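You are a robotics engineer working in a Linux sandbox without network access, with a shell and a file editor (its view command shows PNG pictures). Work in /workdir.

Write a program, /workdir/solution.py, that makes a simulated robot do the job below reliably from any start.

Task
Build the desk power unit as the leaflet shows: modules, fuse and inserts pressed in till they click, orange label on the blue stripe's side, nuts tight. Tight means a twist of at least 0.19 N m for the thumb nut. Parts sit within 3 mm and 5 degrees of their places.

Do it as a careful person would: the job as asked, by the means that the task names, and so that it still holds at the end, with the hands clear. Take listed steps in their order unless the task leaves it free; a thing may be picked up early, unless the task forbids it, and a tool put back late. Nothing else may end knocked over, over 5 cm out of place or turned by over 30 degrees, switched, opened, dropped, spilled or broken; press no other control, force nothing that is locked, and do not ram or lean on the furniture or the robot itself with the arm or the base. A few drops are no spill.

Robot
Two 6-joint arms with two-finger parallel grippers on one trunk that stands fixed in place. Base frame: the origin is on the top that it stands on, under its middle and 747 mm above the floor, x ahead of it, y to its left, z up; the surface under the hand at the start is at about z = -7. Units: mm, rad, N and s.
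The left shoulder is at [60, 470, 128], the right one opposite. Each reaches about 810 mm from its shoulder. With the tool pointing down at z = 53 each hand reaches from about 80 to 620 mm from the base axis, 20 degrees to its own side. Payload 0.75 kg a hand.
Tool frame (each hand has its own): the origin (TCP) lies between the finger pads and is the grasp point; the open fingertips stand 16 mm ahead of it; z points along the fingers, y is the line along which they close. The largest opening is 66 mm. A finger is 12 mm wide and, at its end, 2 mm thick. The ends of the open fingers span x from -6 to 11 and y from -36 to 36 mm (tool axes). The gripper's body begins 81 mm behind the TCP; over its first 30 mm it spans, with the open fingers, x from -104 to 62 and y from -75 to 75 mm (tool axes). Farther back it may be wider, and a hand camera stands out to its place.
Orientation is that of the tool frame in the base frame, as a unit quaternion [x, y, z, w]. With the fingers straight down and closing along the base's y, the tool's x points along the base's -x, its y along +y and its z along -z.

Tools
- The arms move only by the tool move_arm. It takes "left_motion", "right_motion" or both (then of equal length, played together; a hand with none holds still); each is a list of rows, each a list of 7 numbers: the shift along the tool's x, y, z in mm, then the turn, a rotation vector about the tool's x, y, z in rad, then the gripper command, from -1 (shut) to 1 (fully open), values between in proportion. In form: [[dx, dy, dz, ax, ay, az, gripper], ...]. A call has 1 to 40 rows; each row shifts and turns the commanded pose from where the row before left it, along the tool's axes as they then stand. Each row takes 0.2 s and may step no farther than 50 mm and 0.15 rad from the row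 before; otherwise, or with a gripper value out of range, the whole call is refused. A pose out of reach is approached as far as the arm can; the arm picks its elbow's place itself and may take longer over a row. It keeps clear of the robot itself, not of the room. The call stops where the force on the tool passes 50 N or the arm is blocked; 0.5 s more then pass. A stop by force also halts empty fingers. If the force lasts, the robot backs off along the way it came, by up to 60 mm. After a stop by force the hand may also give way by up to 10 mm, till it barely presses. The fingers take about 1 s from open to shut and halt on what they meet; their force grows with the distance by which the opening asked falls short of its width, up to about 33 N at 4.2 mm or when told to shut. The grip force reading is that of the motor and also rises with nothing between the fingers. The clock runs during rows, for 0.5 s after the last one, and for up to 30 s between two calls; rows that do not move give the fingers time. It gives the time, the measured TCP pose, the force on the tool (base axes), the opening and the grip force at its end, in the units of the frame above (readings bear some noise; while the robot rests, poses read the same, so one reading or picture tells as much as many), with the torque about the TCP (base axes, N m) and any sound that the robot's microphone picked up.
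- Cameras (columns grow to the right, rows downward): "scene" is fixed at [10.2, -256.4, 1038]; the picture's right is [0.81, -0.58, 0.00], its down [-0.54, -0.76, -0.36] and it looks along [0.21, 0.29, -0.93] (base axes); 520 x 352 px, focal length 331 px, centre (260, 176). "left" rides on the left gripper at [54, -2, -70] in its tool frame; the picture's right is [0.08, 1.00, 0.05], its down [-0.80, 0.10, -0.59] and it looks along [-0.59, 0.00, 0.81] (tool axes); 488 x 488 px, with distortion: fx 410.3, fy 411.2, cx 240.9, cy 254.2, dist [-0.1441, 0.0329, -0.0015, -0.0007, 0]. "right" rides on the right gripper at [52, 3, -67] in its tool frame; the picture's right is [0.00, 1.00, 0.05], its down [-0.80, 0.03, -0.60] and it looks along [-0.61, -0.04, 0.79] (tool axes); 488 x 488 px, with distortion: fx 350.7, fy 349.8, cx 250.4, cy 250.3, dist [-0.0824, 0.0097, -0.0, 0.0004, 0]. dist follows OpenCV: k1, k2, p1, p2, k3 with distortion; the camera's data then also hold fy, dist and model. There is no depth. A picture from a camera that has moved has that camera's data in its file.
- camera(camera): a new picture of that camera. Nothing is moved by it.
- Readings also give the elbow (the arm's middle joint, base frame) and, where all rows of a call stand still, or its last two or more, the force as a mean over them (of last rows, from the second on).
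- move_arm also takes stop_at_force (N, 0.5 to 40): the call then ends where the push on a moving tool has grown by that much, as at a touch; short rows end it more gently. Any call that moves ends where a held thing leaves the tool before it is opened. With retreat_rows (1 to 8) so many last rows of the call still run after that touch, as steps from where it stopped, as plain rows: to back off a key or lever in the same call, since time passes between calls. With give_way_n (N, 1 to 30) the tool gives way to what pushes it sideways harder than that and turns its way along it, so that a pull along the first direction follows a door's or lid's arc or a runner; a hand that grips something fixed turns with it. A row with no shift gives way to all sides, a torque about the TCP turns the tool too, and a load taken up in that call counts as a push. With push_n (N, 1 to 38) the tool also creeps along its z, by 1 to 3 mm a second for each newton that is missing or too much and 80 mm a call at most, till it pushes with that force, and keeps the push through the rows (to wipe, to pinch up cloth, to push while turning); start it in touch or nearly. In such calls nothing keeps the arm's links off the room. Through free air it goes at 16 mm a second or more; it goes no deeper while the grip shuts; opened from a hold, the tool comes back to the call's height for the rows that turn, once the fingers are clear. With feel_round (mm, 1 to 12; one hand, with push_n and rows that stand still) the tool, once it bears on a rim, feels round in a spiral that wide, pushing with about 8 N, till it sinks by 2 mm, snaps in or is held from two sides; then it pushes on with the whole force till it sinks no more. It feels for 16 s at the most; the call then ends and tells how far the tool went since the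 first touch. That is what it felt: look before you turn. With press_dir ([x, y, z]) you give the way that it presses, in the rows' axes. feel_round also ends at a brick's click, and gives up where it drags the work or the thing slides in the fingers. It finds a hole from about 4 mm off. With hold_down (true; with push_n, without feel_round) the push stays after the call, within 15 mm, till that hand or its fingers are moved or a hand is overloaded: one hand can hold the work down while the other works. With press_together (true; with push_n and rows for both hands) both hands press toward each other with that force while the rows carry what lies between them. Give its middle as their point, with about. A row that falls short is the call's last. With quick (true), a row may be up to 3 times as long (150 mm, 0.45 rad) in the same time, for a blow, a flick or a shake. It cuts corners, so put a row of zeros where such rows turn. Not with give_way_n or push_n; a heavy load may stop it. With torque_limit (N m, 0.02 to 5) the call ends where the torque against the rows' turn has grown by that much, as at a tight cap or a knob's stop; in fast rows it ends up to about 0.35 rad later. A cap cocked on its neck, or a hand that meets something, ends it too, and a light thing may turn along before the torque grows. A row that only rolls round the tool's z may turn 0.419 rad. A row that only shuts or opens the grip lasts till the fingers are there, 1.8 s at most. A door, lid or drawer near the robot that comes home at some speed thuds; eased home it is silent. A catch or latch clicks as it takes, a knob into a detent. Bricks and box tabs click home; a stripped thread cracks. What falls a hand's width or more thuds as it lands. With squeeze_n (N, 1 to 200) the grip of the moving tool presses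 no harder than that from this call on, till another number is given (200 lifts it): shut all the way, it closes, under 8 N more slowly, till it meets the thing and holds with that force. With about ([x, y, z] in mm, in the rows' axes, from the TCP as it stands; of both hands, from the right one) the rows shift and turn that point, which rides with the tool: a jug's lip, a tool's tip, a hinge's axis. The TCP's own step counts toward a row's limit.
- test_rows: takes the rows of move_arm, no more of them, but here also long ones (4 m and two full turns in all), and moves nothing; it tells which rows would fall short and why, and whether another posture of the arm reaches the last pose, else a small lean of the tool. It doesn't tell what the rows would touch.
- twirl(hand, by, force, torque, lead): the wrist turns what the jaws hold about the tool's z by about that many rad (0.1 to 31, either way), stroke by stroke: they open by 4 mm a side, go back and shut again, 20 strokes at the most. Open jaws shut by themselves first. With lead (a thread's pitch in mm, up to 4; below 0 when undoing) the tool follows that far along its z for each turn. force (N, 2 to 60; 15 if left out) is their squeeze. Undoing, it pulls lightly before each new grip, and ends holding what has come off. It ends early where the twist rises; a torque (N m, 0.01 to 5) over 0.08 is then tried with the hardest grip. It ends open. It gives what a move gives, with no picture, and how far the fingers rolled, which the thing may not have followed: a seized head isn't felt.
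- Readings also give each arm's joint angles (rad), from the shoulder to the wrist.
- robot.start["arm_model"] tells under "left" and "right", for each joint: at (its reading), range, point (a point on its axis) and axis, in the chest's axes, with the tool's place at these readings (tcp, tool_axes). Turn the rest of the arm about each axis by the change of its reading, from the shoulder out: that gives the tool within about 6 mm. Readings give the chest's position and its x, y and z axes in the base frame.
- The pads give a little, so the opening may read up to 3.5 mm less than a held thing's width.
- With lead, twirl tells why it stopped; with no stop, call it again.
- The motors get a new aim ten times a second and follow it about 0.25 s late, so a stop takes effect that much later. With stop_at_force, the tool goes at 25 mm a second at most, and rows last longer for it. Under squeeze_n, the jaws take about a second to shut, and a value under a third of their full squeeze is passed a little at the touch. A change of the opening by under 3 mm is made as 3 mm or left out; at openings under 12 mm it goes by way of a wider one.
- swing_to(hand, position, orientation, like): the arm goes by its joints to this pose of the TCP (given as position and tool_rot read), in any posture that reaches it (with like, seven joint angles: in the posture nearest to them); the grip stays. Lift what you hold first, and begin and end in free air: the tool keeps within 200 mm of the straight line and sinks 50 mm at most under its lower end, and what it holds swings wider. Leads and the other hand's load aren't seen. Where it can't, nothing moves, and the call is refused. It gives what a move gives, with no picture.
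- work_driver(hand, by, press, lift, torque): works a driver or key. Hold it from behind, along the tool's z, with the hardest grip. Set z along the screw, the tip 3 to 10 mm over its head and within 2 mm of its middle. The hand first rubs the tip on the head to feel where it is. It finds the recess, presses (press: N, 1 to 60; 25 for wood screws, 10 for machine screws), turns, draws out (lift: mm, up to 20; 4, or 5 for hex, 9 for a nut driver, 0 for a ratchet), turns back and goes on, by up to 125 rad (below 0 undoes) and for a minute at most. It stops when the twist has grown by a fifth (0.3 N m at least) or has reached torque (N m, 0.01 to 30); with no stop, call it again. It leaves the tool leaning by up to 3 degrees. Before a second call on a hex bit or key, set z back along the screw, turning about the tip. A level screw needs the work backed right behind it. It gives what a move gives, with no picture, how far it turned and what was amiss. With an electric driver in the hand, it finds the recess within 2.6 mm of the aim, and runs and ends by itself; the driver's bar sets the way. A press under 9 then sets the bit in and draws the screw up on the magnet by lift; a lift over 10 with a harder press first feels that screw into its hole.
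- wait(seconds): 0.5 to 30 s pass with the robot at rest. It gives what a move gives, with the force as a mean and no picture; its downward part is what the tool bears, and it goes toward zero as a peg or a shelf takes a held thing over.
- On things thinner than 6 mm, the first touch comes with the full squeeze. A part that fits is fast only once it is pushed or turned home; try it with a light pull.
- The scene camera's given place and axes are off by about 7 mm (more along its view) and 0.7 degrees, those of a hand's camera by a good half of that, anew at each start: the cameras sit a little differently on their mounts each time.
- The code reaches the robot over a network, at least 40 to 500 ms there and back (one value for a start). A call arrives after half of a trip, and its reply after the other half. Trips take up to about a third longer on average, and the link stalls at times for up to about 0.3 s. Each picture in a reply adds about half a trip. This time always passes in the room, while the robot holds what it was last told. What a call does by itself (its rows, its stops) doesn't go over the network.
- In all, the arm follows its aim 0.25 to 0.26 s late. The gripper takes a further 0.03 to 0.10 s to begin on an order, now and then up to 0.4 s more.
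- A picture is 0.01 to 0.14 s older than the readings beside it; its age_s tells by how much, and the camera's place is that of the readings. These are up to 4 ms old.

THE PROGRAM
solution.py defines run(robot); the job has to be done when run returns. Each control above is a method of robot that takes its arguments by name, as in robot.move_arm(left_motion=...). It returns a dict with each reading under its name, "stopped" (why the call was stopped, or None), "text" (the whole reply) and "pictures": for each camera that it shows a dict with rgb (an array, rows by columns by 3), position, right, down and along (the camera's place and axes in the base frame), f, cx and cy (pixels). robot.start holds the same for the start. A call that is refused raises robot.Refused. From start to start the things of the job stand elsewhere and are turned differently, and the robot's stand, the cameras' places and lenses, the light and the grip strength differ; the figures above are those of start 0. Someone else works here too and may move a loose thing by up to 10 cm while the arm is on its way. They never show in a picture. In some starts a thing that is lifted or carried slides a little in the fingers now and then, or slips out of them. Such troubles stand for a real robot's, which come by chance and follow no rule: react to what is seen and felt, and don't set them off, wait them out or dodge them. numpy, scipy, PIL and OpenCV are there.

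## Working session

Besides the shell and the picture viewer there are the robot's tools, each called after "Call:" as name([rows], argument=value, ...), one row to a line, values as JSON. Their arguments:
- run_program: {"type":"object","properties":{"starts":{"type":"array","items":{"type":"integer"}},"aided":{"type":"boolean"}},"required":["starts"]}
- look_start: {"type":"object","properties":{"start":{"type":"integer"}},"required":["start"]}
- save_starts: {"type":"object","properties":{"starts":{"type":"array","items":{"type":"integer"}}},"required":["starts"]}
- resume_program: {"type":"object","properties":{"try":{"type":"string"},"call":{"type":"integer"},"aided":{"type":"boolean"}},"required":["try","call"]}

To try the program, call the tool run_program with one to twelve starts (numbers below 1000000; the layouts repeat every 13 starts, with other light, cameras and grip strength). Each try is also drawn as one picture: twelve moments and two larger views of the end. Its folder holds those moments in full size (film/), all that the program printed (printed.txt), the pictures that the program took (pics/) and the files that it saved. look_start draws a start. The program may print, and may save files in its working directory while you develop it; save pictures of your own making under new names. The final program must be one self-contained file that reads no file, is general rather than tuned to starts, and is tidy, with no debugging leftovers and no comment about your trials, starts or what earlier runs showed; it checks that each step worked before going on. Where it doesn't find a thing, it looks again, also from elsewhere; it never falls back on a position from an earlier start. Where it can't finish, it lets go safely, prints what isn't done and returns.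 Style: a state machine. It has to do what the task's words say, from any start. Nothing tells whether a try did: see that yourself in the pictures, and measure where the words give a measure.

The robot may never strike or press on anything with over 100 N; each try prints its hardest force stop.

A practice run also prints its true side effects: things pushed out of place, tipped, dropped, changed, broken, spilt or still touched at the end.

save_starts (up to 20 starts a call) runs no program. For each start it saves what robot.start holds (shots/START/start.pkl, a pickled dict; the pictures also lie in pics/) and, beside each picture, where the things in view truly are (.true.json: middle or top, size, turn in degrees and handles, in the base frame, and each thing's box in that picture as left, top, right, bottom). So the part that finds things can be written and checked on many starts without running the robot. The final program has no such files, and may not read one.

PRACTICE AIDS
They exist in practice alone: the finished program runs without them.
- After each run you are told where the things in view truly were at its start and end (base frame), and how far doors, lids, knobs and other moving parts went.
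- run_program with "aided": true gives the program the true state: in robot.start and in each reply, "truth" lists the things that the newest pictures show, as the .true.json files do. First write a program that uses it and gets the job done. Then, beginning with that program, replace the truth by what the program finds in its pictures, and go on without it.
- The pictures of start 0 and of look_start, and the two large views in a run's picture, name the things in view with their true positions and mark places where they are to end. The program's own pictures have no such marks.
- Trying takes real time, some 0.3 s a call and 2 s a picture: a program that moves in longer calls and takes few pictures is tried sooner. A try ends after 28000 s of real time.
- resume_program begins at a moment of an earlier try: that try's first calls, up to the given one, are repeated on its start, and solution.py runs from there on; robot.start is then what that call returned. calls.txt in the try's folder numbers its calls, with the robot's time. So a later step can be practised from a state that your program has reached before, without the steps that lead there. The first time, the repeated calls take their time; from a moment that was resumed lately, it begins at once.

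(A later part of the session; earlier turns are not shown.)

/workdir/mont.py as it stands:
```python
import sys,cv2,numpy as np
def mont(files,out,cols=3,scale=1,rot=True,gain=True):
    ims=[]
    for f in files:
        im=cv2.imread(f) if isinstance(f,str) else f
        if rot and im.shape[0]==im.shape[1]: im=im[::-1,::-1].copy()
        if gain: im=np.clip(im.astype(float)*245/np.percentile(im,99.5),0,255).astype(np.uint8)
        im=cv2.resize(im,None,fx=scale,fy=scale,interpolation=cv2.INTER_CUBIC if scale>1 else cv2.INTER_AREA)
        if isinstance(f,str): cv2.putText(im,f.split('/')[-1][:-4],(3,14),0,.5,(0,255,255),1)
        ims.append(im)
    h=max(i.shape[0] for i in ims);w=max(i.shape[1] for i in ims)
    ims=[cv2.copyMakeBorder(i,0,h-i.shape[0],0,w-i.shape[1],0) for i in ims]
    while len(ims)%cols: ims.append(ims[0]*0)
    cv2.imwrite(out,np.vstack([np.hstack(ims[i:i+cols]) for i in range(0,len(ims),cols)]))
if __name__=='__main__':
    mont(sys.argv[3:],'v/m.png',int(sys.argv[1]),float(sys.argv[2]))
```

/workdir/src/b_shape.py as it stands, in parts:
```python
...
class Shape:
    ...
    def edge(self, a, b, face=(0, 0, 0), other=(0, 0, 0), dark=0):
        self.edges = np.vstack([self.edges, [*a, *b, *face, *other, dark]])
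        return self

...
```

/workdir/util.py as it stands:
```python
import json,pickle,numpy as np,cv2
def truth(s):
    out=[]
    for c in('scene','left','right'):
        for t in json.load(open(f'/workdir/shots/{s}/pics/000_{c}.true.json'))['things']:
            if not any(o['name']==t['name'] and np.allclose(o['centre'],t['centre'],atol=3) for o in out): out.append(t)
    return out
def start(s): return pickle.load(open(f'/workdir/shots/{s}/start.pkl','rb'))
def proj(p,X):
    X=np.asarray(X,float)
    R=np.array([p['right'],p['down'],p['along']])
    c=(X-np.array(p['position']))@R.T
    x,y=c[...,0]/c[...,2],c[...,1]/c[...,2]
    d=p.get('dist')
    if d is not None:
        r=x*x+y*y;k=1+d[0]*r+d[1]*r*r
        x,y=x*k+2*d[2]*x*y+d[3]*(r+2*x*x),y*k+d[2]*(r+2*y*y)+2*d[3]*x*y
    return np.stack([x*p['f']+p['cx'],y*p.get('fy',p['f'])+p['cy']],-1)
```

Call:
run_program(starts=[13,14,15,16,17,18,19,20,21,22,23,24], aided=true)

```text
start 13: the program ran to its end; ended at 88 s after 44 calls; force stops 0; side effects: none; picture: runs/023_start13/film.png
truly, at the start (base frame, mm): socket trough middle [366.0, -21.0, 25.0], turned -91.0 degrees; cover frame middle [276.0, -41.0, -1.0], turned -90.0 degrees; switch module middle [433.0, 171.0, 16.0], turned -51.0 degrees; fuse module middle [340.0, 400.0, 15.0], turned 49.0 degrees; socket module middle [239.0, 330.0, 15.0], turned 171.0 degrees; socket module middle [141.0, -7.0, 15.0], turned 27.0 degrees; data module middle [155.0, 222.0, 15.0], turned -85.0 degrees; charger module middle [95.0, -87.0, 15.0], turned -168.0 degrees; fuse carrier middle [443.0, -106.0, 2.0], turned -69.0 degrees; network insert middle [252.0, -279.0, 2.0], turned 4.0 degrees; network insert middle [454.0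, -343.0, 2.0], turned -122.0 degrees; thumb nut middle [532.0, 267.0, 0.0], turned -74.0 degrees; thumb nut middle [73.0, -252.0, 0.0], turned -60.0 degrees; parts holder middle [412.0, -261.0, 1.0], turned -124.0 degrees; leaflet middle [616.0, 27.0, 121.0], turned -90.0 degrees; two-way radio middle [599.0, 486.0, 79.0], turned -41.0 degrees
truly, at the end (base frame, mm): socket trough middle [366.0, -21.0, 25.0], turned -91.0 degrees; cover frame middle [276.0, -41.0, -1.0], turned -90.0 degrees; switch module middle [433.0, 171.0, 16.0], turned -51.0 degrees; fuse module middle [340.0, 400.0, 15.0], turned 49.0 degrees; socket module middle [239.0, 330.0, 15.0], turned 171.0 degrees; socket module middle [141.0, -7.0, 15.0], turned 27.0 degrees; data module middle [155.0, 222.0, 15.0], turned -85.0 degrees; charger module middle [95.0, -87.0, 15.0], turned -168.0 degrees; fuse carrier middle [443.0, -106.0, 2.0], turned -69.0 degrees; network insert middle [252.0, -279.0, 2.0], turned 4.0 degrees; network insert middle [454.0, -343.0, 2.0], turned -122.0 degrees; thumb nut middle [532.0, 267.0, 0.0], turned -74.0 degrees; thumb nut middle [73.0, -252.0, 0.0], turned -60.0 degrees; parts holder middle [412.0, -261.0, 1.0], turned -124.0 degrees; two-way radio middle [599.0, 486.0, 79.0], turned -41.0 degrees

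start 14: the program ran to its end; ended at 86 s after 44 calls; force stops 0; side effects: none; picture: runs/023_start14/film.png
truly, at the start (base frame, mm): socket trough middle [427.0, 6.0, 28.0], turned -99.0 degrees; cover frame middle [216.0, -1.0, 1.0], turned -119.0 degrees; switch module middle [465.0, -270.0, 19.0], turned 165.0 degrees; fuse module middle [441.0, 230.0, 17.0], turned -78.0 degrees; socket module middle [300.0, 440.0, 17.0], turned -33.0 degrees; data module middle [343.0, 343.0, 17.0], turned 153.0 degrees; charger module middle [324.0, 272.0, 17.0], turned -155.0 degrees; fuse carrier middle [77.0, 247.0, 4.0], turned 6.0 degrees; network insert middle [177.0, -227.0, 4.0], turned -117.0 degrees; network insert middle [187.0, -351.0, 4.0], turned -103.0 degrees; thumb nut middle [148.0, -331.0, 2.0], turned -19.0 degrees; thumb nut middle [585.0, -292.0, 2.0], turned -132.0 degrees; parts holder middle [387.0, -292.0, 3.0], turned -88.0 degrees; leaflet middle [595.0, -24.0, 118.0], turned -97.0 degrees
truly, at the end (base frame, mm): socket trough middle [427.0, 6.0, 28.0], turned -99.0 degrees; cover frame middle [216.0, -1.0, 1.0], turned -119.0 degrees; switch module middle [465.0, -270.0, 19.0], turned 165.0 degrees; fuse module middle [441.0, 230.0, 17.0], turned -78.0 degrees; socket module middle [267.0, -435.0, 17.0], turned -131.0 degrees; socket module middle [300.0, 440.0, 17.0], turned -33.0 degrees; data module middle [343.0, 343.0, 17.0], turned 153.0 degrees; charger module middle [324.0, 272.0, 17.0], turned -155.0 degrees; fuse carrier middle [77.0, 247.0, 4.0], turned 6.0 degrees; network insert middle [177.0, -227.0, 4.0], turned -117.0 degrees; network insert middle [187.0, -351.0, 4.0], turned -103.0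 degrees; thumb nut middle [148.0, -331.0, 2.0], turned -19.0 degrees; thumb nut middle [585.0, -292.0, 2.0], turned -132.0 degrees; parts holder middle [387.0, -292.0, 3.0], turned -88.0 degrees

start 15: the program ran to its end; ended at 101 s after 44 calls; force stops 0; side effects: none; picture: runs/023_start15/film.png
truly, at the start (base frame, mm): socket trough middle [371.0, -12.0, 32.0], turned -98.0 degrees; cover frame middle [266.0, -129.0, 4.0], turned -96.0 degrees; switch module middle [351.0, 347.0, 22.0], turned 29.0 degrees; fuse module middle [342.0, -514.0, 20.0], turned 67.0 degrees; socket module middle [310.0, 258.0, 20.0], turned -93.0 degrees; socket module middle [464.0, 58.0, 20.0], turned 133.0 degrees; data module middle [121.0, 108.0, 20.0], turned 161.0 degrees; charger module middle [579.0, -255.0, 20.0], turned -129.0 degrees; fuse carrier middle [474.0, -67.0, 7.0], turned -62.0 degrees; network insert middle [188.0, 22.0, 7.0], turned 0.0 degrees; network insert middle [164.0, -212.0, 7.0], turned -138.0 degrees; thumb nut middle [245.0, 387.0, 5.0], turned 100.0 degrees; thumb nut middle [505.0, -197.0, 5.0], turned 169.0 degrees; parts holder middle [366.0, -372.0, 6.0], turned -146.0 degrees; leaflet middle [632.0, 33.0, 125.0], turned -96.0 degrees
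truly, at the end (base frame, mm): socket trough middle [371.0, -12.0, 32.0], turned -98.0 degrees; cover frame middle [266.0, -129.0, 4.0], turned -96.0 degrees; switch module middle [351.0, 347.0, 22.0], turned 29.0 degrees; fuse module middle [342.0, -514.0, 20.0], turned 67.0 degrees; socket module middle [310.0, 258.0, 20.0], turned -93.0 degrees; socket module middle [464.0, 58.0, 20.0], turned 133.0 degrees; data module middle [121.0, 108.0, 20.0], turned 161.0 degrees; charger module middle [579.0, -255.0, 20.0], turned -129.0 degrees; fuse carrier middle [474.0, -67.0, 7.0], turned -62.0 degrees; network insert middle [188.0, 22.0, 7.0], turned 0.0 degrees; network insert middle [164.0, -212.0, 7.0], turned -138.0 degrees; thumb nut middle [245.0, 387.0, 5.0], turned 100.0 degrees; thumb nut middle [505.0, -197.0, 5.0], turned 169.0 degrees; parts holder middle [366.0, -372.0, 6.0], turned -146.0 degrees

start 16: the program ran to its end; ended at 83 s after 44 calls; force stops 0; side effects: none; picture: runs/023_start16/film.png
truly, at the start (base frame, mm): socket trough middle [361.0, -25.0, 27.0], turned -105.0 degrees; cover frame middle [156.0, 6.0, 0.0], turned -107.0 degrees; switch module middle [354.0, 237.0, 17.0], turned 137.0 degrees; fuse module middle [516.0, 251.0, 16.0], turned -67.0 degrees; socket module middle [172.0, -244.0, 16.0], turned 78.0 degrees; socket module middle [253.0, -332.0, 16.0], turned -50.0 degrees; data module middle [424.0, 302.0, 16.0], turned 67.0 degrees; charger module middle [419.0, 399.0, 16.0], turned 28.0 degrees; fuse carrier middle [421.0, -193.0, 3.0], turned 145.0 degrees; network insert middle [203.0, 219.0, 2.0], turned -45.0 degrees; network insert middle [371.0, -252.0, 2.0], turned 122.0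 degrees; thumb nut middle [442.0, 0.0, 1.0], turned 119.0 degrees; thumb nut middle [199.0, -412.0, 1.0], turned -56.0 degrees; leaflet middle [589.0, -17.0, 126.0], turned -95.0 degrees; parts holder middle [342.0, -378.0, 16.0], turned -110.0 degrees; two-way radio middle [641.0, 436.0, 22.0], turned 52.0 degrees
truly, at the end (base frame, mm): socket trough middle [361.0, -25.0, 27.0], turned -105.0 degrees; cover frame middle [156.0, 6.0, 0.0], turned -107.0 degrees; switch module middle [354.0, 237.0, 17.0], turned 137.0 degrees; fuse module middle [516.0, 251.0, 16.0], turned -67.0 degrees; socket module middle [172.0, -244.0, 16.0], turned 78.0 degrees; socket module middle [253.0, -332.0, 16.0], turned -50.0 degrees; data module middle [424.0, 302.0, 16.0], turned 67.0 degrees; charger module middle [419.0, 399.0, 16.0], turned 28.0 degrees; fuse carrier middle [421.0, -193.0, 3.0], turned 145.0 degrees; network insert middle [203.0, 219.0, 2.0], turned -45.0 degrees; network insert middle [371.0, -252.0, 2.0], turned 122.0 degrees; thumb nut middle [442.0, 0.0, 1.0], turned 119.0 degrees; thumb nut middle [199.0, -412.0, 1.0], turned -56.0 degrees; parts holder middle [342.0, -378.0, 16.0], turned -110.0 degrees; two-way radio middle [641.0, 436.0, 22.0], turned 52.0 degrees

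start 17: the program ran to its end; ended at 87 s after 44 calls; force stops 0; side effects: none; picture: runs/023_start17/film.png
truly, at the start (base frame, mm): socket trough middle [340.0, 14.0, 21.0], turned -92.0 degrees; cover frame middle [190.0, 61.0, -4.0], turned 88.0 degrees; switch module middle [236.0, -183.0, 13.0], turned -170.0 degrees; fuse module middle [413.0, 254.0, 11.0], turned 34.0 degrees; socket module middle [434.0, 337.0, 11.0], turned -147.0 degrees; socket module middle [184.0, -339.0, 11.0], turned -63.0 degrees; data module middle [104.0, 298.0, 11.0], turned -140.0 degrees; charger module middle [235.0, 306.0, 11.0], turned 53.0 degrees; fuse carrier middle [481.0, -268.0, -1.0], turned -74.0 degrees; network insert middle [290.0, -405.0, -1.0], turned 131.0 degrees; network insert middle [296.0, -318.0, -1.0], turned -7.0 degrees; thumb nut middle [342.0, 486.0, -3.0], turned -161.0 degrees; thumb nut middle [353.0, -477.0, -3.0], turned -20.0 degrees; leaflet middle [542.0, 20.0, 116.0], turned -100.0 degrees; parts holder middle [386.0, -369.0, -2.0], turned -56.0 degrees
truly, at the end (base frame, mm): socket trough middle [340.0, 14.0, 21.0], turned -92.0 degrees; cover frame middle [190.0, 61.0, -4.0], turned 88.0 degrees; switch module middle [236.0, -183.0, 13.0], turned -170.0 degrees; fuse module middle [413.0, 254.0, 11.0], turned 34.0 degrees; socket module middle [434.0, 337.0, 11.0], turned -147.0 degrees; socket module middle [184.0, -339.0, 11.0], turned -63.0 degrees; data module middle [104.0, 298.0, 11.0], turned -140.0 degrees; charger module middle [235.0, 306.0, 11.0], turned 53.0 degrees; fuse carrier middle [481.0, -268.0, -1.0], turned -74.0 degrees; network insert middle [290.0, -405.0, -1.0], turned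 131.0 degrees; network insert middle [296.0, -318.0, -1.0], turned -7.0 degrees; thumb nut middle [353.0, -477.0, -3.0], turned -20.0 degrees; parts holder middle [386.0, -369.0, -2.0], turned -56.0 degrees; two-way radio middle [603.0, 549.0, 84.0], turned -105.0 degrees

start 18: the program ran to its end; ended at 95 s after 44 calls; force stops 0; side effects: none; picture: runs/023_start18/film.png
truly, at the start (base frame, mm): socket trough middle [368.0, -6.0, 27.0], turned 91.0 degrees; cover frame middle [266.0, 139.0, 1.0], turned -89.0 degrees; switch module middle [506.0, 265.0, 18.0], turned 29.0 degrees; fuse module middle [66.0, -231.0, 16.0], turned -170.0 degrees; socket module middle [572.0, 319.0, 16.0], turned -79.0 degrees; socket module middle [250.0, -184.0, 16.0], turned 29.0 degrees; data module middle [161.0, 298.0, 16.0], turned -130.0 degrees; charger module middle [295.0, 513.0, 16.0], turned 131.0 degrees; fuse carrier middle [325.0, -263.0, 3.0], turned -99.0 degrees; network insert middle [478.0, -352.0, 3.0], turned 23.0 degrees; network insert middle [442.0, 157.0, 3.0], turned 133.0 degrees; thumb nut middle [450.0, -12.0, 2.0], turned -77.0 degrees; thumb nut middle [189.0, -223.0, 2.0], turned -162.0 degrees; leaflet middle [582.0, -16.0, 135.0], turned -91.0 degrees; parts holder middle [393.0, -342.0, 17.0], turned -83.0 degrees
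truly, at the end (base frame, mm): socket trough middle [368.0, -6.0, 27.0], turned 91.0 degrees; cover frame middle [266.0, 139.0, 1.0], turned -89.0 degrees; switch module middle [506.0, 265.0, 18.0], turned 29.0 degrees; fuse module middle [66.0, -231.0, 16.0], turned -170.0 degrees; socket module middle [572.0, 319.0, 16.0], turned -79.0 degrees; socket module middle [250.0, -184.0, 16.0], turned 29.0 degrees; data module middle [161.0, 298.0, 16.0], turned -130.0 degrees; charger module middle [295.0, 513.0, 16.0], turned 131.0 degrees; fuse carrier middle [325.0, -263.0, 3.0], turned -99.0 degrees; network insert middle [478.0, -352.0, 3.0], turned 23.0 degrees; network insert middle [442.0, 157.0, 3.0], turned 133.0 degrees; thumb nut middle [450.0, -12.0, 2.0], turned -77.0 degrees; thumb nut middle [189.0, -223.0, 2.0], turned -162.0 degrees; parts holder middle [393.0, -342.0, 17.0], turned -83.0 degrees; two-way radio middle [628.0, 525.0, 13.0], turned -22.0 degrees

start 19: the program ran to its end; ended at 97 s after 44 calls; force stops 0; side effects: none; picture: runs/023_start19/film.png
truly, at the start (base frame, mm): socket trough middle [369.0, 24.0, 23.0], turned -82.0 degrees; cover frame middle [193.0, -66.0, -2.0], turned 133.0 degrees; switch module middle [209.0, -287.0, 14.0], turned -102.0 degrees; fuse module middle [432.0, 171.0, 12.0], turned 12.0 degrees; socket module middle [199.0, 159.0, 12.0], turned -7.0 degrees; data module middle [337.0, 324.0, 12.0], turned 118.0 degrees; charger module middle [263.0, 358.0, 12.0], turned -9.0 degrees; fuse carrier middle [521.0, -287.0, 0.0], turned 175.0 degrees; network insert middle [642.0, -211.0, 0.0], turned 5.0 degrees; network insert middle [334.0, -385.0, 0.0], turned -166.0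 degrees; thumb nut middle [401.0, 449.0, -1.0], turned 67.0 degrees; thumb nut middle [317.0, -233.0, -1.0], turned 29.0 degrees; parts holder middle [443.0, -267.0, 0.0], turned -93.0 degrees; leaflet middle [601.0, 63.0, 134.0], turned -85.0 degrees
truly, at the end (base frame, mm): socket trough middle [369.0, 24.0, 23.0], turned -82.0 degrees; cover frame middle [193.0, -66.0, -2.0], turned 133.0 degrees; switch module middle [209.0, -287.0, 14.0], turned -102.0 degrees; fuse module middle [432.0, 171.0, 12.0], turned 12.0 degrees; socket module middle [199.0, 159.0, 12.0], turned -7.0 degrees; socket module middle [214.0, -390.0, 12.0], turned 59.0 degrees; data module middle [337.0, 324.0, 12.0], turned 118.0 degrees; charger module middle [263.0, 358.0, 12.0], turned -9.0 degrees; fuse carrier middle [521.0, -287.0, 0.0], turned 175.0 degrees; network insert middle [642.0, -211.0, 0.0], turned 5.0 degrees; network insert middle [334.0, -385.0, 0.0], turned -166.0 degrees; thumb nut middle [401.0, 449.0, -1.0], turned 67.0 degrees; thumb nut middle [317.0, -233.0, -1.0], turned 29.0 degrees; parts holder middle [443.0, -267.0, 0.0], turned -93.0 degrees; two-way radio middle [632.0, 497.0, 23.0], turned 83.0 degrees

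start 20: the program ran to its end; ended at 82 s after 44 calls; force stops 0; side effects: none; picture: runs/023_start20/film.png
truly, at the start (base frame, mm): socket trough middle [354.0, -49.0, 26.0], turned -95.0 degrees; cover frame middle [265.0, -2.0, -1.0], turned -102.0 degrees; switch module middle [546.0, 375.0, 16.0], turned 59.0 degrees; fuse module middle [456.0, 214.0, 15.0], turned 2.0 degrees; socket module middle [185.0, 152.0, 15.0], turned -50.0 degrees; data module middle [112.0, -220.0, 15.0], turned -100.0 degrees; charger module middle [241.0, -345.0, 15.0], turned 75.0 degrees; fuse carrier middle [452.0, -120.0, 1.0], turned -153.0 degrees; network insert middle [401.0, -209.0, 1.0], turned -119.0 degrees; network insert middle [173.0, -48.0, 1.0], turned 95.0 degrees; thumb nut middle [485.0, 270.0, 0.0], turned -8.0 degrees; thumb nut middle [413.0, -285.0, 0.0], turned -13.0 degrees; leaflet middle [616.0, 52.0, 136.0], turned -96.0 degrees; parts holder middle [351.0, -373.0, 1.0], turned -116.0 degrees
truly, at the end (base frame, mm): socket trough middle [354.0, -49.0, 26.0], turned -95.0 degrees; cover frame middle [265.0, -2.0, -1.0], turned -102.0 degrees; switch module middle [546.0, 375.0, 16.0], turned 59.0 degrees; fuse module middle [456.0, 214.0, 15.0], turned 2.0 degrees; socket module middle [185.0, 152.0, 15.0], turned -50.0 degrees; socket module middle [301.0, 368.0, 15.0], turned 138.0 degrees; data module middle [112.0, -220.0, 15.0], turned -100.0 degrees; charger module middle [241.0, -345.0, 15.0], turned 75.0 degrees; fuse carrier middle [452.0, -120.0, 1.0], turned -153.0 degrees; network insert middle [401.0, -209.0, 1.0], turned -119.0 degrees; network insert middle [173.0, -48.0, 1.0], turned 95.0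 degrees; thumb nut middle [485.0, 270.0, 0.0], turned -8.0 degrees; thumb nut middle [413.0, -285.0, 0.0], turned -13.0 degrees; parts holder middle [351.0, -373.0, 1.0], turned -116.0 degrees; two-way radio middle [626.0, 414.0, 21.0], turned 109.0 degrees

start 21: the program ran to its end; ended at 96 s after 44 calls; force stops 0; side effects: none; picture: runs/023_start21/film.png
truly, at the start (base frame, mm): socket trough middle [319.0, 35.0, 21.0], turned 90.0 degrees; cover frame middle [165.0, 48.0, -4.0], turned 88.0 degrees; switch module middle [167.0, 276.0, 12.0], turned 100.0 degrees; fuse module middle [395.0, 349.0, 11.0], turned 141.0 degrees; socket module middle [179.0, -182.0, 11.0], turned -166.0 degrees; socket module middle [452.0, 279.0, 11.0], turned 72.0 degrees; data module middle [433.0, 174.0, 11.0], turned -33.0 degrees; charger module middle [254.0, -221.0, 11.0], turned -7.0 degrees; fuse carrier middle [384.0, -152.0, -2.0], turned -124.0 degrees; network insert middle [407.0, -102.0, -2.0], turned -87.0 degrees; network insert middle [457.0, -293.0, -2.0], turned 17.0 degrees; thumb nut middle [302.0, 319.0, -3.0], turned 59.0 degrees; thumb nut middle [130.0, -319.0, -3.0], turned -131.0 degrees; leaflet middle [582.0, -33.0, 131.0], turned -93.0 degrees; parts holder middle [378.0, -350.0, -2.0], turned -88.0 degrees; two-way radio middle [672.0, 411.0, 20.0], turned 93.0 degrees
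truly, at the end (base frame, mm): socket trough middle [319.0, 35.0, 21.0], turned 90.0 degrees; cover frame middle [165.0, 48.0, -4.0], turned 88.0 degrees; switch module middle [167.0, 276.0, 12.0], turned 100.0 degrees; fuse module middle [395.0, 349.0, 11.0], turned 141.0 degrees; socket module middle [179.0, -182.0, 11.0], turned -166.0 degrees; socket module middle [452.0, 279.0, 11.0], turned 72.0 degrees; data module middle [433.0, 174.0, 11.0], turned -33.0 degrees; charger module middle [254.0, -221.0, 11.0], turned -7.0 degrees; fuse carrier middle [384.0, -152.0, -2.0], turned -124.0 degrees; network insert middle [407.0, -102.0, -2.0], turned -87.0 degrees; network insert middle [457.0, -293.0, -2.0], turned 17.0 degrees; thumb nut middle [302.0, 319.0, -3.0], turned 59.0 degrees; thumb nut middle [130.0, -319.0, -3.0], turned -131.0 degrees; parts holder middle [378.0, -350.0, -2.0], turned -88.0 degrees; two-way radio middle [672.0, 411.0, 20.0], turned 93.0 degrees

start 22: the program ran to its end; ended at 88 s after 44 calls; force stops 0; side effects: none; picture: runs/023_start22/film.png
truly, at the start (base frame, mm): socket trough middle [368.0, -6.0, 29.0], turned -94.0 degrees; cover frame middle [192.0, 7.0, 1.0], turned 87.0 degrees; switch module middle [275.0, 287.0, 20.0], turned 89.0 degrees; fuse module middle [425.0, 298.0, 18.0], turned 84.0 degrees; socket module middle [435.0, 378.0, 18.0], turned -157.0 degrees; socket module middle [445.0, -189.0, 18.0], turned 162.0 degrees; data module middle [494.0, -283.0, 18.0], turned 177.0 degrees; charger module middle [316.0, 413.0, 18.0], turned 114.0 degrees; fuse carrier middle [462.0, -24.0, 4.0], turned -55.0 degrees; network insert middle [159.0, -336.0, 4.0], turned -35.0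 degrees; network insert middle [429.0, -261.0, 4.0], turned 151.0 degrees; thumb nut middle [521.0, 292.0, 2.0], turned -61.0 degrees; thumb nut middle [270.0, -339.0, 2.0], turned 93.0 degrees; parts holder middle [407.0, -350.0, 3.0], turned -72.0 degrees; number zero tile middle [326.0, 855.0, 35.0], turned -92.0 degrees; number one tile middle [395.0, 889.0, 35.0], turned -92.0 degrees
truly, at the end (base frame, mm): socket trough middle [368.0, -6.0, 29.0], turned -94.0 degrees; cover frame middle [192.0, 7.0, 1.0], turned 87.0 degrees; switch module middle [275.0, 287.0, 20.0], turned 89.0 degrees; fuse module middle [425.0, 298.0, 18.0], turned 84.0 degrees; socket module middle [435.0, 378.0, 18.0], turned -157.0 degrees; socket module middle [445.0, -189.0, 18.0], turned 162.0 degrees; data module middle [494.0, -283.0, 18.0], turned 177.0 degrees; charger module middle [316.0, 413.0, 18.0], turned 114.0 degrees; fuse carrier middle [462.0, -24.0, 4.0], turned -55.0 degrees; network insert middle [159.0, -336.0, 4.0], turned -35.0 degrees; network insert middle [429.0, -261.0, 4.0], turned 151.0 degrees; thumb nut middle [521.0, 292.0, 2.0], turned -61.0 degrees; thumb nut middle [270.0, -339.0, 2.0], turned 93.0 degrees; parts holder middle [407.0, -350.0, 3.0], turned -72.0 degrees

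start 23: the program ran to its end; ended at 104 s after 44 calls; force stops 0; side effects: none; picture: runs/023_start23/film.png
truly, at the start (base frame, mm): socket trough middle [350.0, 30.0, 23.0], turned -93.0 degrees; cover frame middle [247.0, 4.0, -4.0], turned -97.0 degrees; switch module middle [496.0, 365.0, 13.0], turned -151.0 degrees; fuse module middle [461.0, 25.0, 12.0], turned 61.0 degrees; socket module middle [152.0, -254.0, 12.0], turned -34.0 degrees; socket module middle [461.0, 285.0, 12.0], turned -170.0 degrees; data module middle [292.0, -262.0, 12.0], turned 144.0 degrees; charger module middle [217.0, 304.0, 12.0], turned 82.0 degrees; fuse carrier middle [369.0, -199.0, -1.0], turned -73.0 degrees; network insert middle [320.0, -212.0, -1.0], turned -9.0 degrees; network insert middle [86.0, -67.0, -1.0], turned 62.0 degrees; thumb nut middle [429.0, 367.0, -3.0], turned -120.0 degrees; thumb nut middle [533.0, -250.0, -3.0], turned -12.0 degrees; parts holder middle [394.0, -342.0, -2.0], turned -94.0 degrees; leaflet middle [629.0, 13.0, 116.0], turned -95.0 degrees
truly, at the end (base frame, mm): socket trough middle [350.0, 30.0, 23.0], turned -93.0 degrees; cover frame middle [247.0, 4.0, -4.0], turned -97.0 degrees; switch module middle [496.0, 365.0, 13.0], turned -151.0 degrees; fuse module middle [461.0, 25.0, 12.0], turned 61.0 degrees; socket module middle [152.0, -254.0, 12.0], turned -34.0 degrees; socket module middle [461.0, 285.0, 12.0], turned -170.0 degrees; data module middle [292.0, -262.0, 12.0], turned 144.0 degrees; charger module middle [217.0, 304.0, 12.0], turned 82.0 degrees; fuse carrier middle [369.0, -199.0, -1.0], turned -73.0 degrees; network insert middle [320.0, -212.0, -1.0], turned -9.0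 degrees; network insert middle [86.0, -67.0, -1.0], turned 62.0 degrees; thumb nut middle [429.0, 367.0, -3.0], turned -120.0 degrees; thumb nut middle [533.0, -250.0, -3.0], turned -12.0 degrees; parts holder middle [394.0, -342.0, -2.0], turned -94.0 degrees; two-way radio middle [643.0, 442.0, 78.0], turned -62.0 degrees

start 24: the program ran to its end; ended at 90 s after 44 calls; force stops 0; side effects: none; picture: runs/023_start24/film.png
truly, at the start (base frame, mm): socket trough middle [367.0, -63.0, 32.0], turned -96.0 degrees; cover frame middle [183.0, -51.0, 4.0], turned -88.0 degrees; switch module middle [219.0, -389.0, 22.0], turned 9.0 degrees; fuse module middle [252.0, 192.0, 20.0], turned -175.0 degrees; socket module middle [354.0, 300.0, 20.0], turned 121.0 degrees; socket module middle [283.0, 15.0, 20.0], turned 35.0 degrees; data module middle [554.0, 227.0, 20.0], turned 118.0 degrees; fuse carrier middle [270.0, -314.0, 6.0], turned -59.0 degrees; network insert middle [428.0, -356.0, 6.0], turned -17.0 degrees; network insert middle [421.0, -170.0, 6.0], turned 55.0 degrees; thumb nut middle [460.0, 5.0, 5.0], turned 77.0 degrees; thumb nut middle [448.0, -275.0, 5.0], turned 52.0 degrees; leaflet middle [615.0, -91.0, 140.0], turned -93.0 degrees; parts holder middle [337.0, -421.0, 6.0], turned -74.0 degrees
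truly, at the end (base frame, mm): socket trough middle [367.0, -63.0, 32.0], turned -96.0 degrees; cover frame middle [183.0, -51.0, 4.0], turned -88.0 degrees; switch module middle [219.0, -389.0, 22.0], turned 9.0 degrees; fuse module middle [252.0, 192.0, 20.0], turned -175.0 degrees; socket module middle [354.0, 300.0, 20.0], turned 121.0 degrees; socket module middle [283.0, 15.0, 20.0], turned 35.0 degrees; data module middle [554.0, 227.0, 20.0], turned 118.0 degrees; charger module middle [202.0, -527.0, 20.0], turned 85.0 degrees; fuse carrier middle [270.0, -314.0, 6.0], turned -59.0 degrees; network insert middle [428.0, -356.0, 6.0], turned -17.0 degrees; network insert middle [421.0, -170.0, 6.0], turned 55.0 degrees; thumb nut middle [460.0, 5.0, 5.0], turned 77.0 degrees; thumb nut middle [448.0, -275.0, 5.0], turned 52.0 degrees; parts holder middle [337.0, -421.0, 6.0], turned -74.0 degrees; two-way radio middle [646.0, 404.0, 87.0], turned -23.0 degrees
```

```bash
cd /workdir
ls runs | tail -13; ls runs/023_start19/pics | head -50; python mont.py 5 0.62 runs/023_start19/pics/*_left.png runs/023_start19/pics/*_right.png
```

```text
022_start0
023_start13
023_start14
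023_start15
023_start16
023_start17
023_start18
023_start19
023_start20
023_start21
023_start22
023_start23
023_start24
000_left.json
000_left.png
000_right.json
000_right.png
000_scene.json
000_scene.png
004_left.json
004_left.png
006_left.json
006_left.png
009_left.json
009_left.png
011_left.json
011_left.png
014_left.json
014_left.png
016_left.json
016_left.png
019_left.json
019_left.png
021_left.json
021_left.png
024_left.json
024_left.png
026_left.json
026_left.png
030_right.json
030_right.png
033_right.json
033_right.png
035_right.json
035_right.png
038_right.json
038_right.png
041_right.json
041_right.png
043_right.json
043_right.png
046_right.json
046_right.png
048_right.json
048_right.png
051_right.json
051_right.png
053_right.json
053_right.png
056_scene.json
056_scene.png
```

View /workdir/v/m.png

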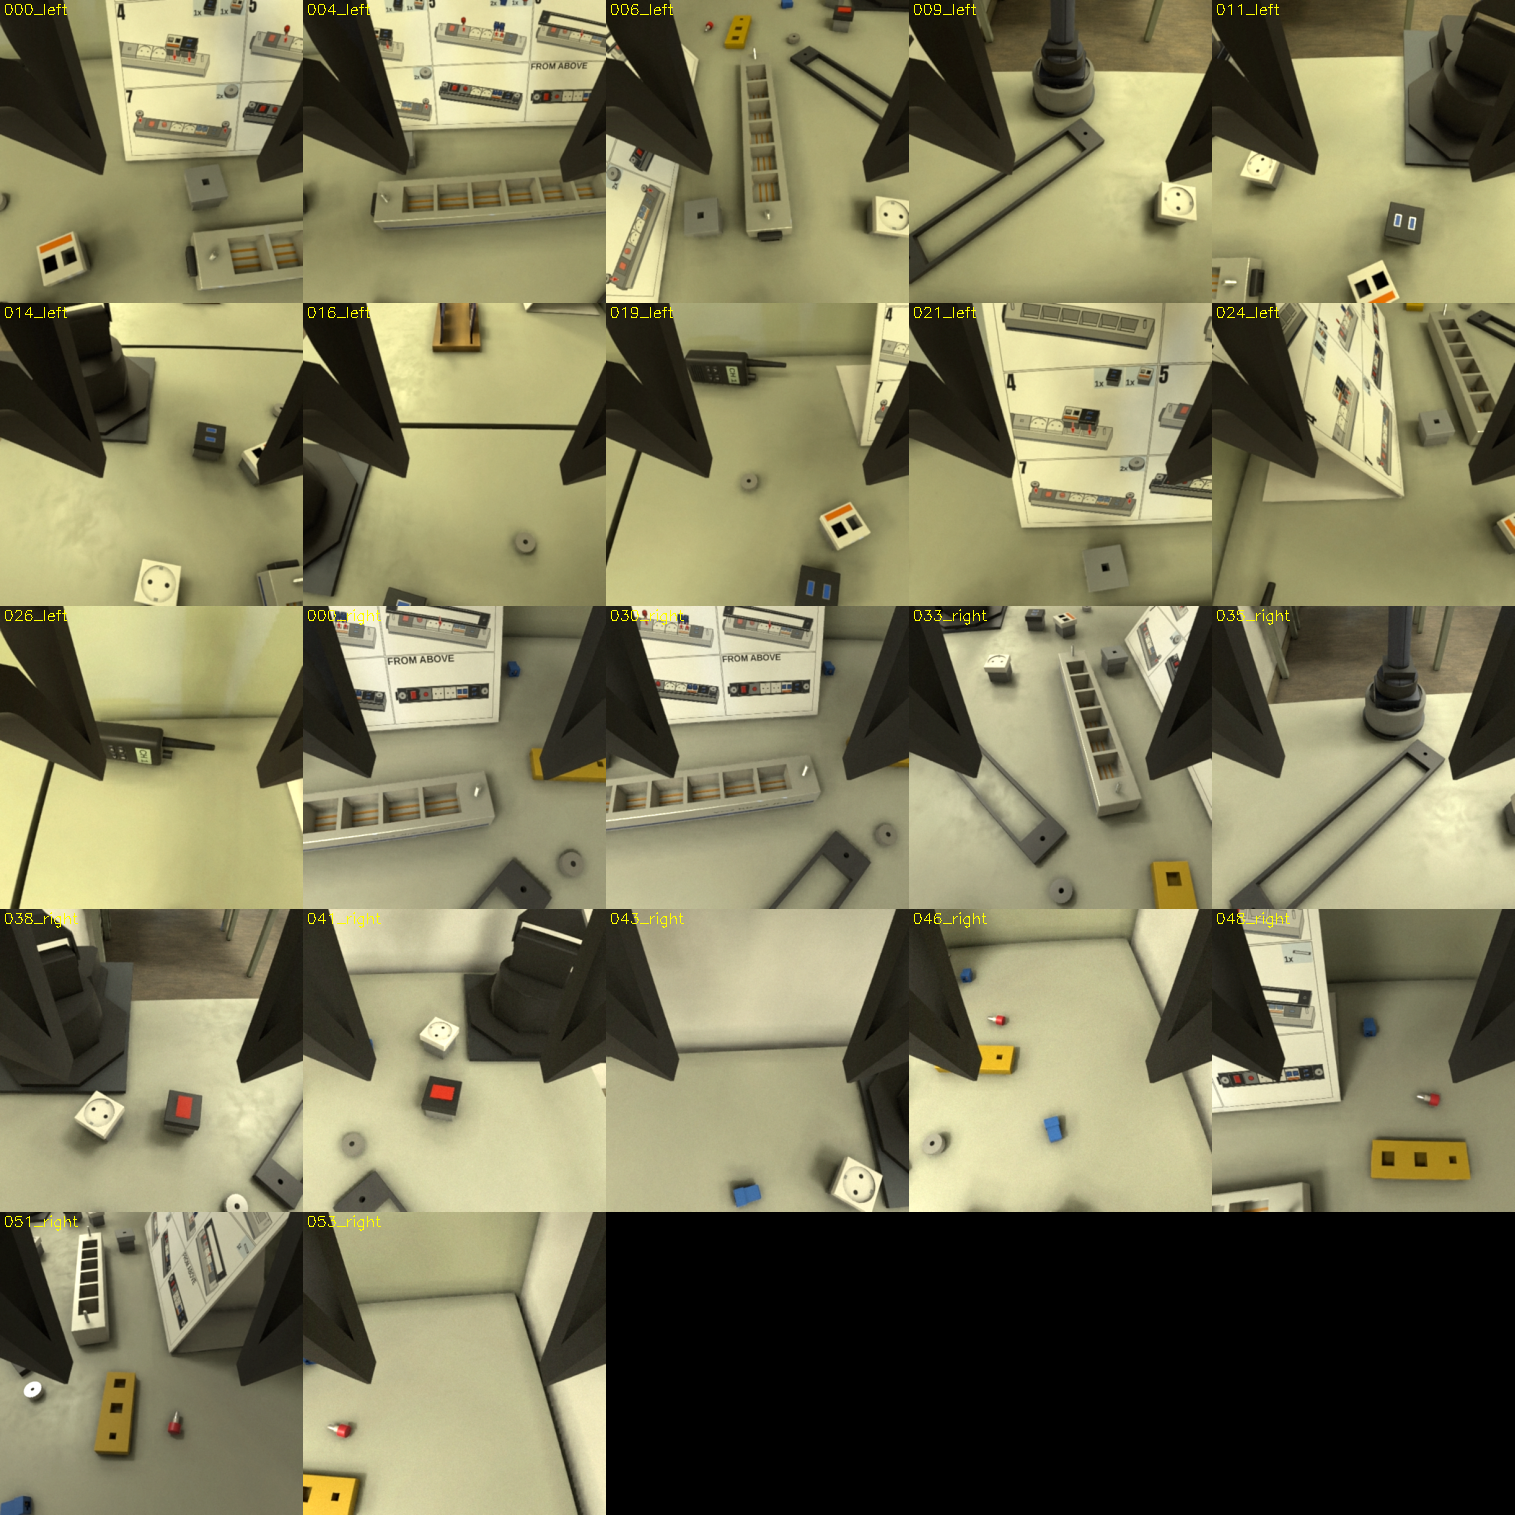

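```bash
cd /workdir
python - <<'E'
import util
for s in range(13):
    T={t['name']:t for t in util.truth(s)}
    print(s,T['socket trough']['size'],T['cover frame']['size'],T['leaflet']['size'],round(T['leaflet']['size'][0]/T['cover frame']['size'][0],3),T.get('parts holder',{}).get('size'),T['data module']['size'],T['thumb nut']['size'],T['network insert']['size'],T['fuse carrier']['size'])
E
python mont.py 2 1.2 runs/023_start1[469]/pics/05*_scene.png runs/023_start21/pics/05*_scene.png
```

```text
0 [347.0, 57.0, 64.0] [338.0, 57.0, 12.0] [404.0, 185.0, 255.0] 1.195 [118.0, 43.0, 16.0] [44.0, 44.0, 42.0] [26.0, 24.0, 14.0] [17.0, 19.0, 29.0] [17.0, 17.0, 30.0]
1 [367.0, 60.0, 68.0] [357.0, 60.0, 12.0] [391.0, 180.0, 247.0] 1.095 [125.0, 46.0, 17.0] [47.0, 47.0, 45.0] [27.0, 26.0, 15.0] [18.0, 20.0, 31.0] [18.0, 18.0, 32.0]
2 [373.0, 61.0, 69.0] [363.0, 61.0, 13.0] [402.0, 184.0, 254.0] 1.107 [127.0, 46.0, 17.0] [48.0, 48.0, 45.0] [27.0, 26.0, 15.0] [19.0, 20.0, 32.0] [18.0, 18.0, 33.0]
3 [356.0, 58.0, 66.0] [347.0, 58.0, 12.0] [418.0, 192.0, 264.0] 1.205 [121.0, 44.0, 16.0] [46.0, 46.0, 43.0] [26.0, 25.0, 14.0] [18.0, 19.0, 30.0] [17.0, 17.0, 31.0]
4 [332.0, 55.0, 61.0] [324.0, 55.0, 11.0] [395.0, 181.0, 250.0] 1.219 [113.0, 41.0, 15.0] [43.0, 43.0, 40.0] [24.0, 23.0, 13.0] [17.0, 18.0, 28.0] [16.0, 16.0, 29.0]
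5 [353.0, 58.0, 65.0] [344.0, 58.0, 12.0] [445.0, 204.0, 281.0] 1.294 [120.0, 44.0, 16.0] [45.0, 45.0, 43.0] [26.0, 25.0, 14.0] [18.0, 19.0, 30.0] [17.0, 17.0, 31.0]
6 [336.0, 55.0, 62.0] [328.0, 55.0, 11.0] [450.0, 206.0, 284.0] 1.372 [114.0, 42.0, 15.0] [43.0, 43.0, 41.0] [25.0, 24.0, 13.0] [17.0, 18.0, 29.0] [16.0, 16.0, 30.0]
7 [359.0, 59.0, 66.0] [350.0, 59.0, 12.0] [453.0, 208.0, 286.0] 1.294 [122.0, 45.0, 16.0] [46.0, 46.0, 44.0] [26.0, 25.0, 14.0] [18.0, 20.0, 30.0] [17.0, 17.0, 32.0]
8 [335.0, 55.0, 62.0] [326.0, 55.0, 11.0] [446.0, 204.0, 282.0] 1.368 [114.0, 42.0, 15.0] [43.0, 43.0, 41.0] [25.0, 23.0, 13.0] [17.0, 18.0, 28.0] [16.0, 16.0, 29.0]
9 [375.0, 62.0, 69.0] [365.0, 62.0, 13.0] [454.0, 208.0, 287.0] 1.244 [127.0, 47.0, 17.0] [48.0, 48.0, 46.0] [28.0, 26.0, 15.0] [19.0, 20.0, 32.0] [18.0, 18.0, 33.0]
10 [351.0, 58.0, 65.0] [342.0, 58.0, 12.0] [399.0, 183.0, 252.0] 1.167 [119.0, 44.0, 16.0] [45.0, 45.0, 43.0] [26.0, 25.0, 14.0] [18.0, 19.0, 30.0] [17.0, 17.0, 31.0]
11 [376.0, 62.0, 69.0] [366.0, 62.0, 13.0] [453.0, 208.0, 286.0] 1.238 [128.0, 47.0, 17.0] [48.0, 48.0, 46.0] [28.0, 26.0, 15.0] [19.0, 20.0, 32.0] [18.0, 18.0, 33.0]
12 [365.0, 60.0, 67.0] [356.0, 60.0, 12.0] [434.0, 199.0, 274.0] 1.219 [124.0, 46.0, 17.0] [47.0, 47.0, 44.0] [27.0, 26.0, 14.0] [18.0, 20.0, 31.0] [18.0, 18.0, 32.0]
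```

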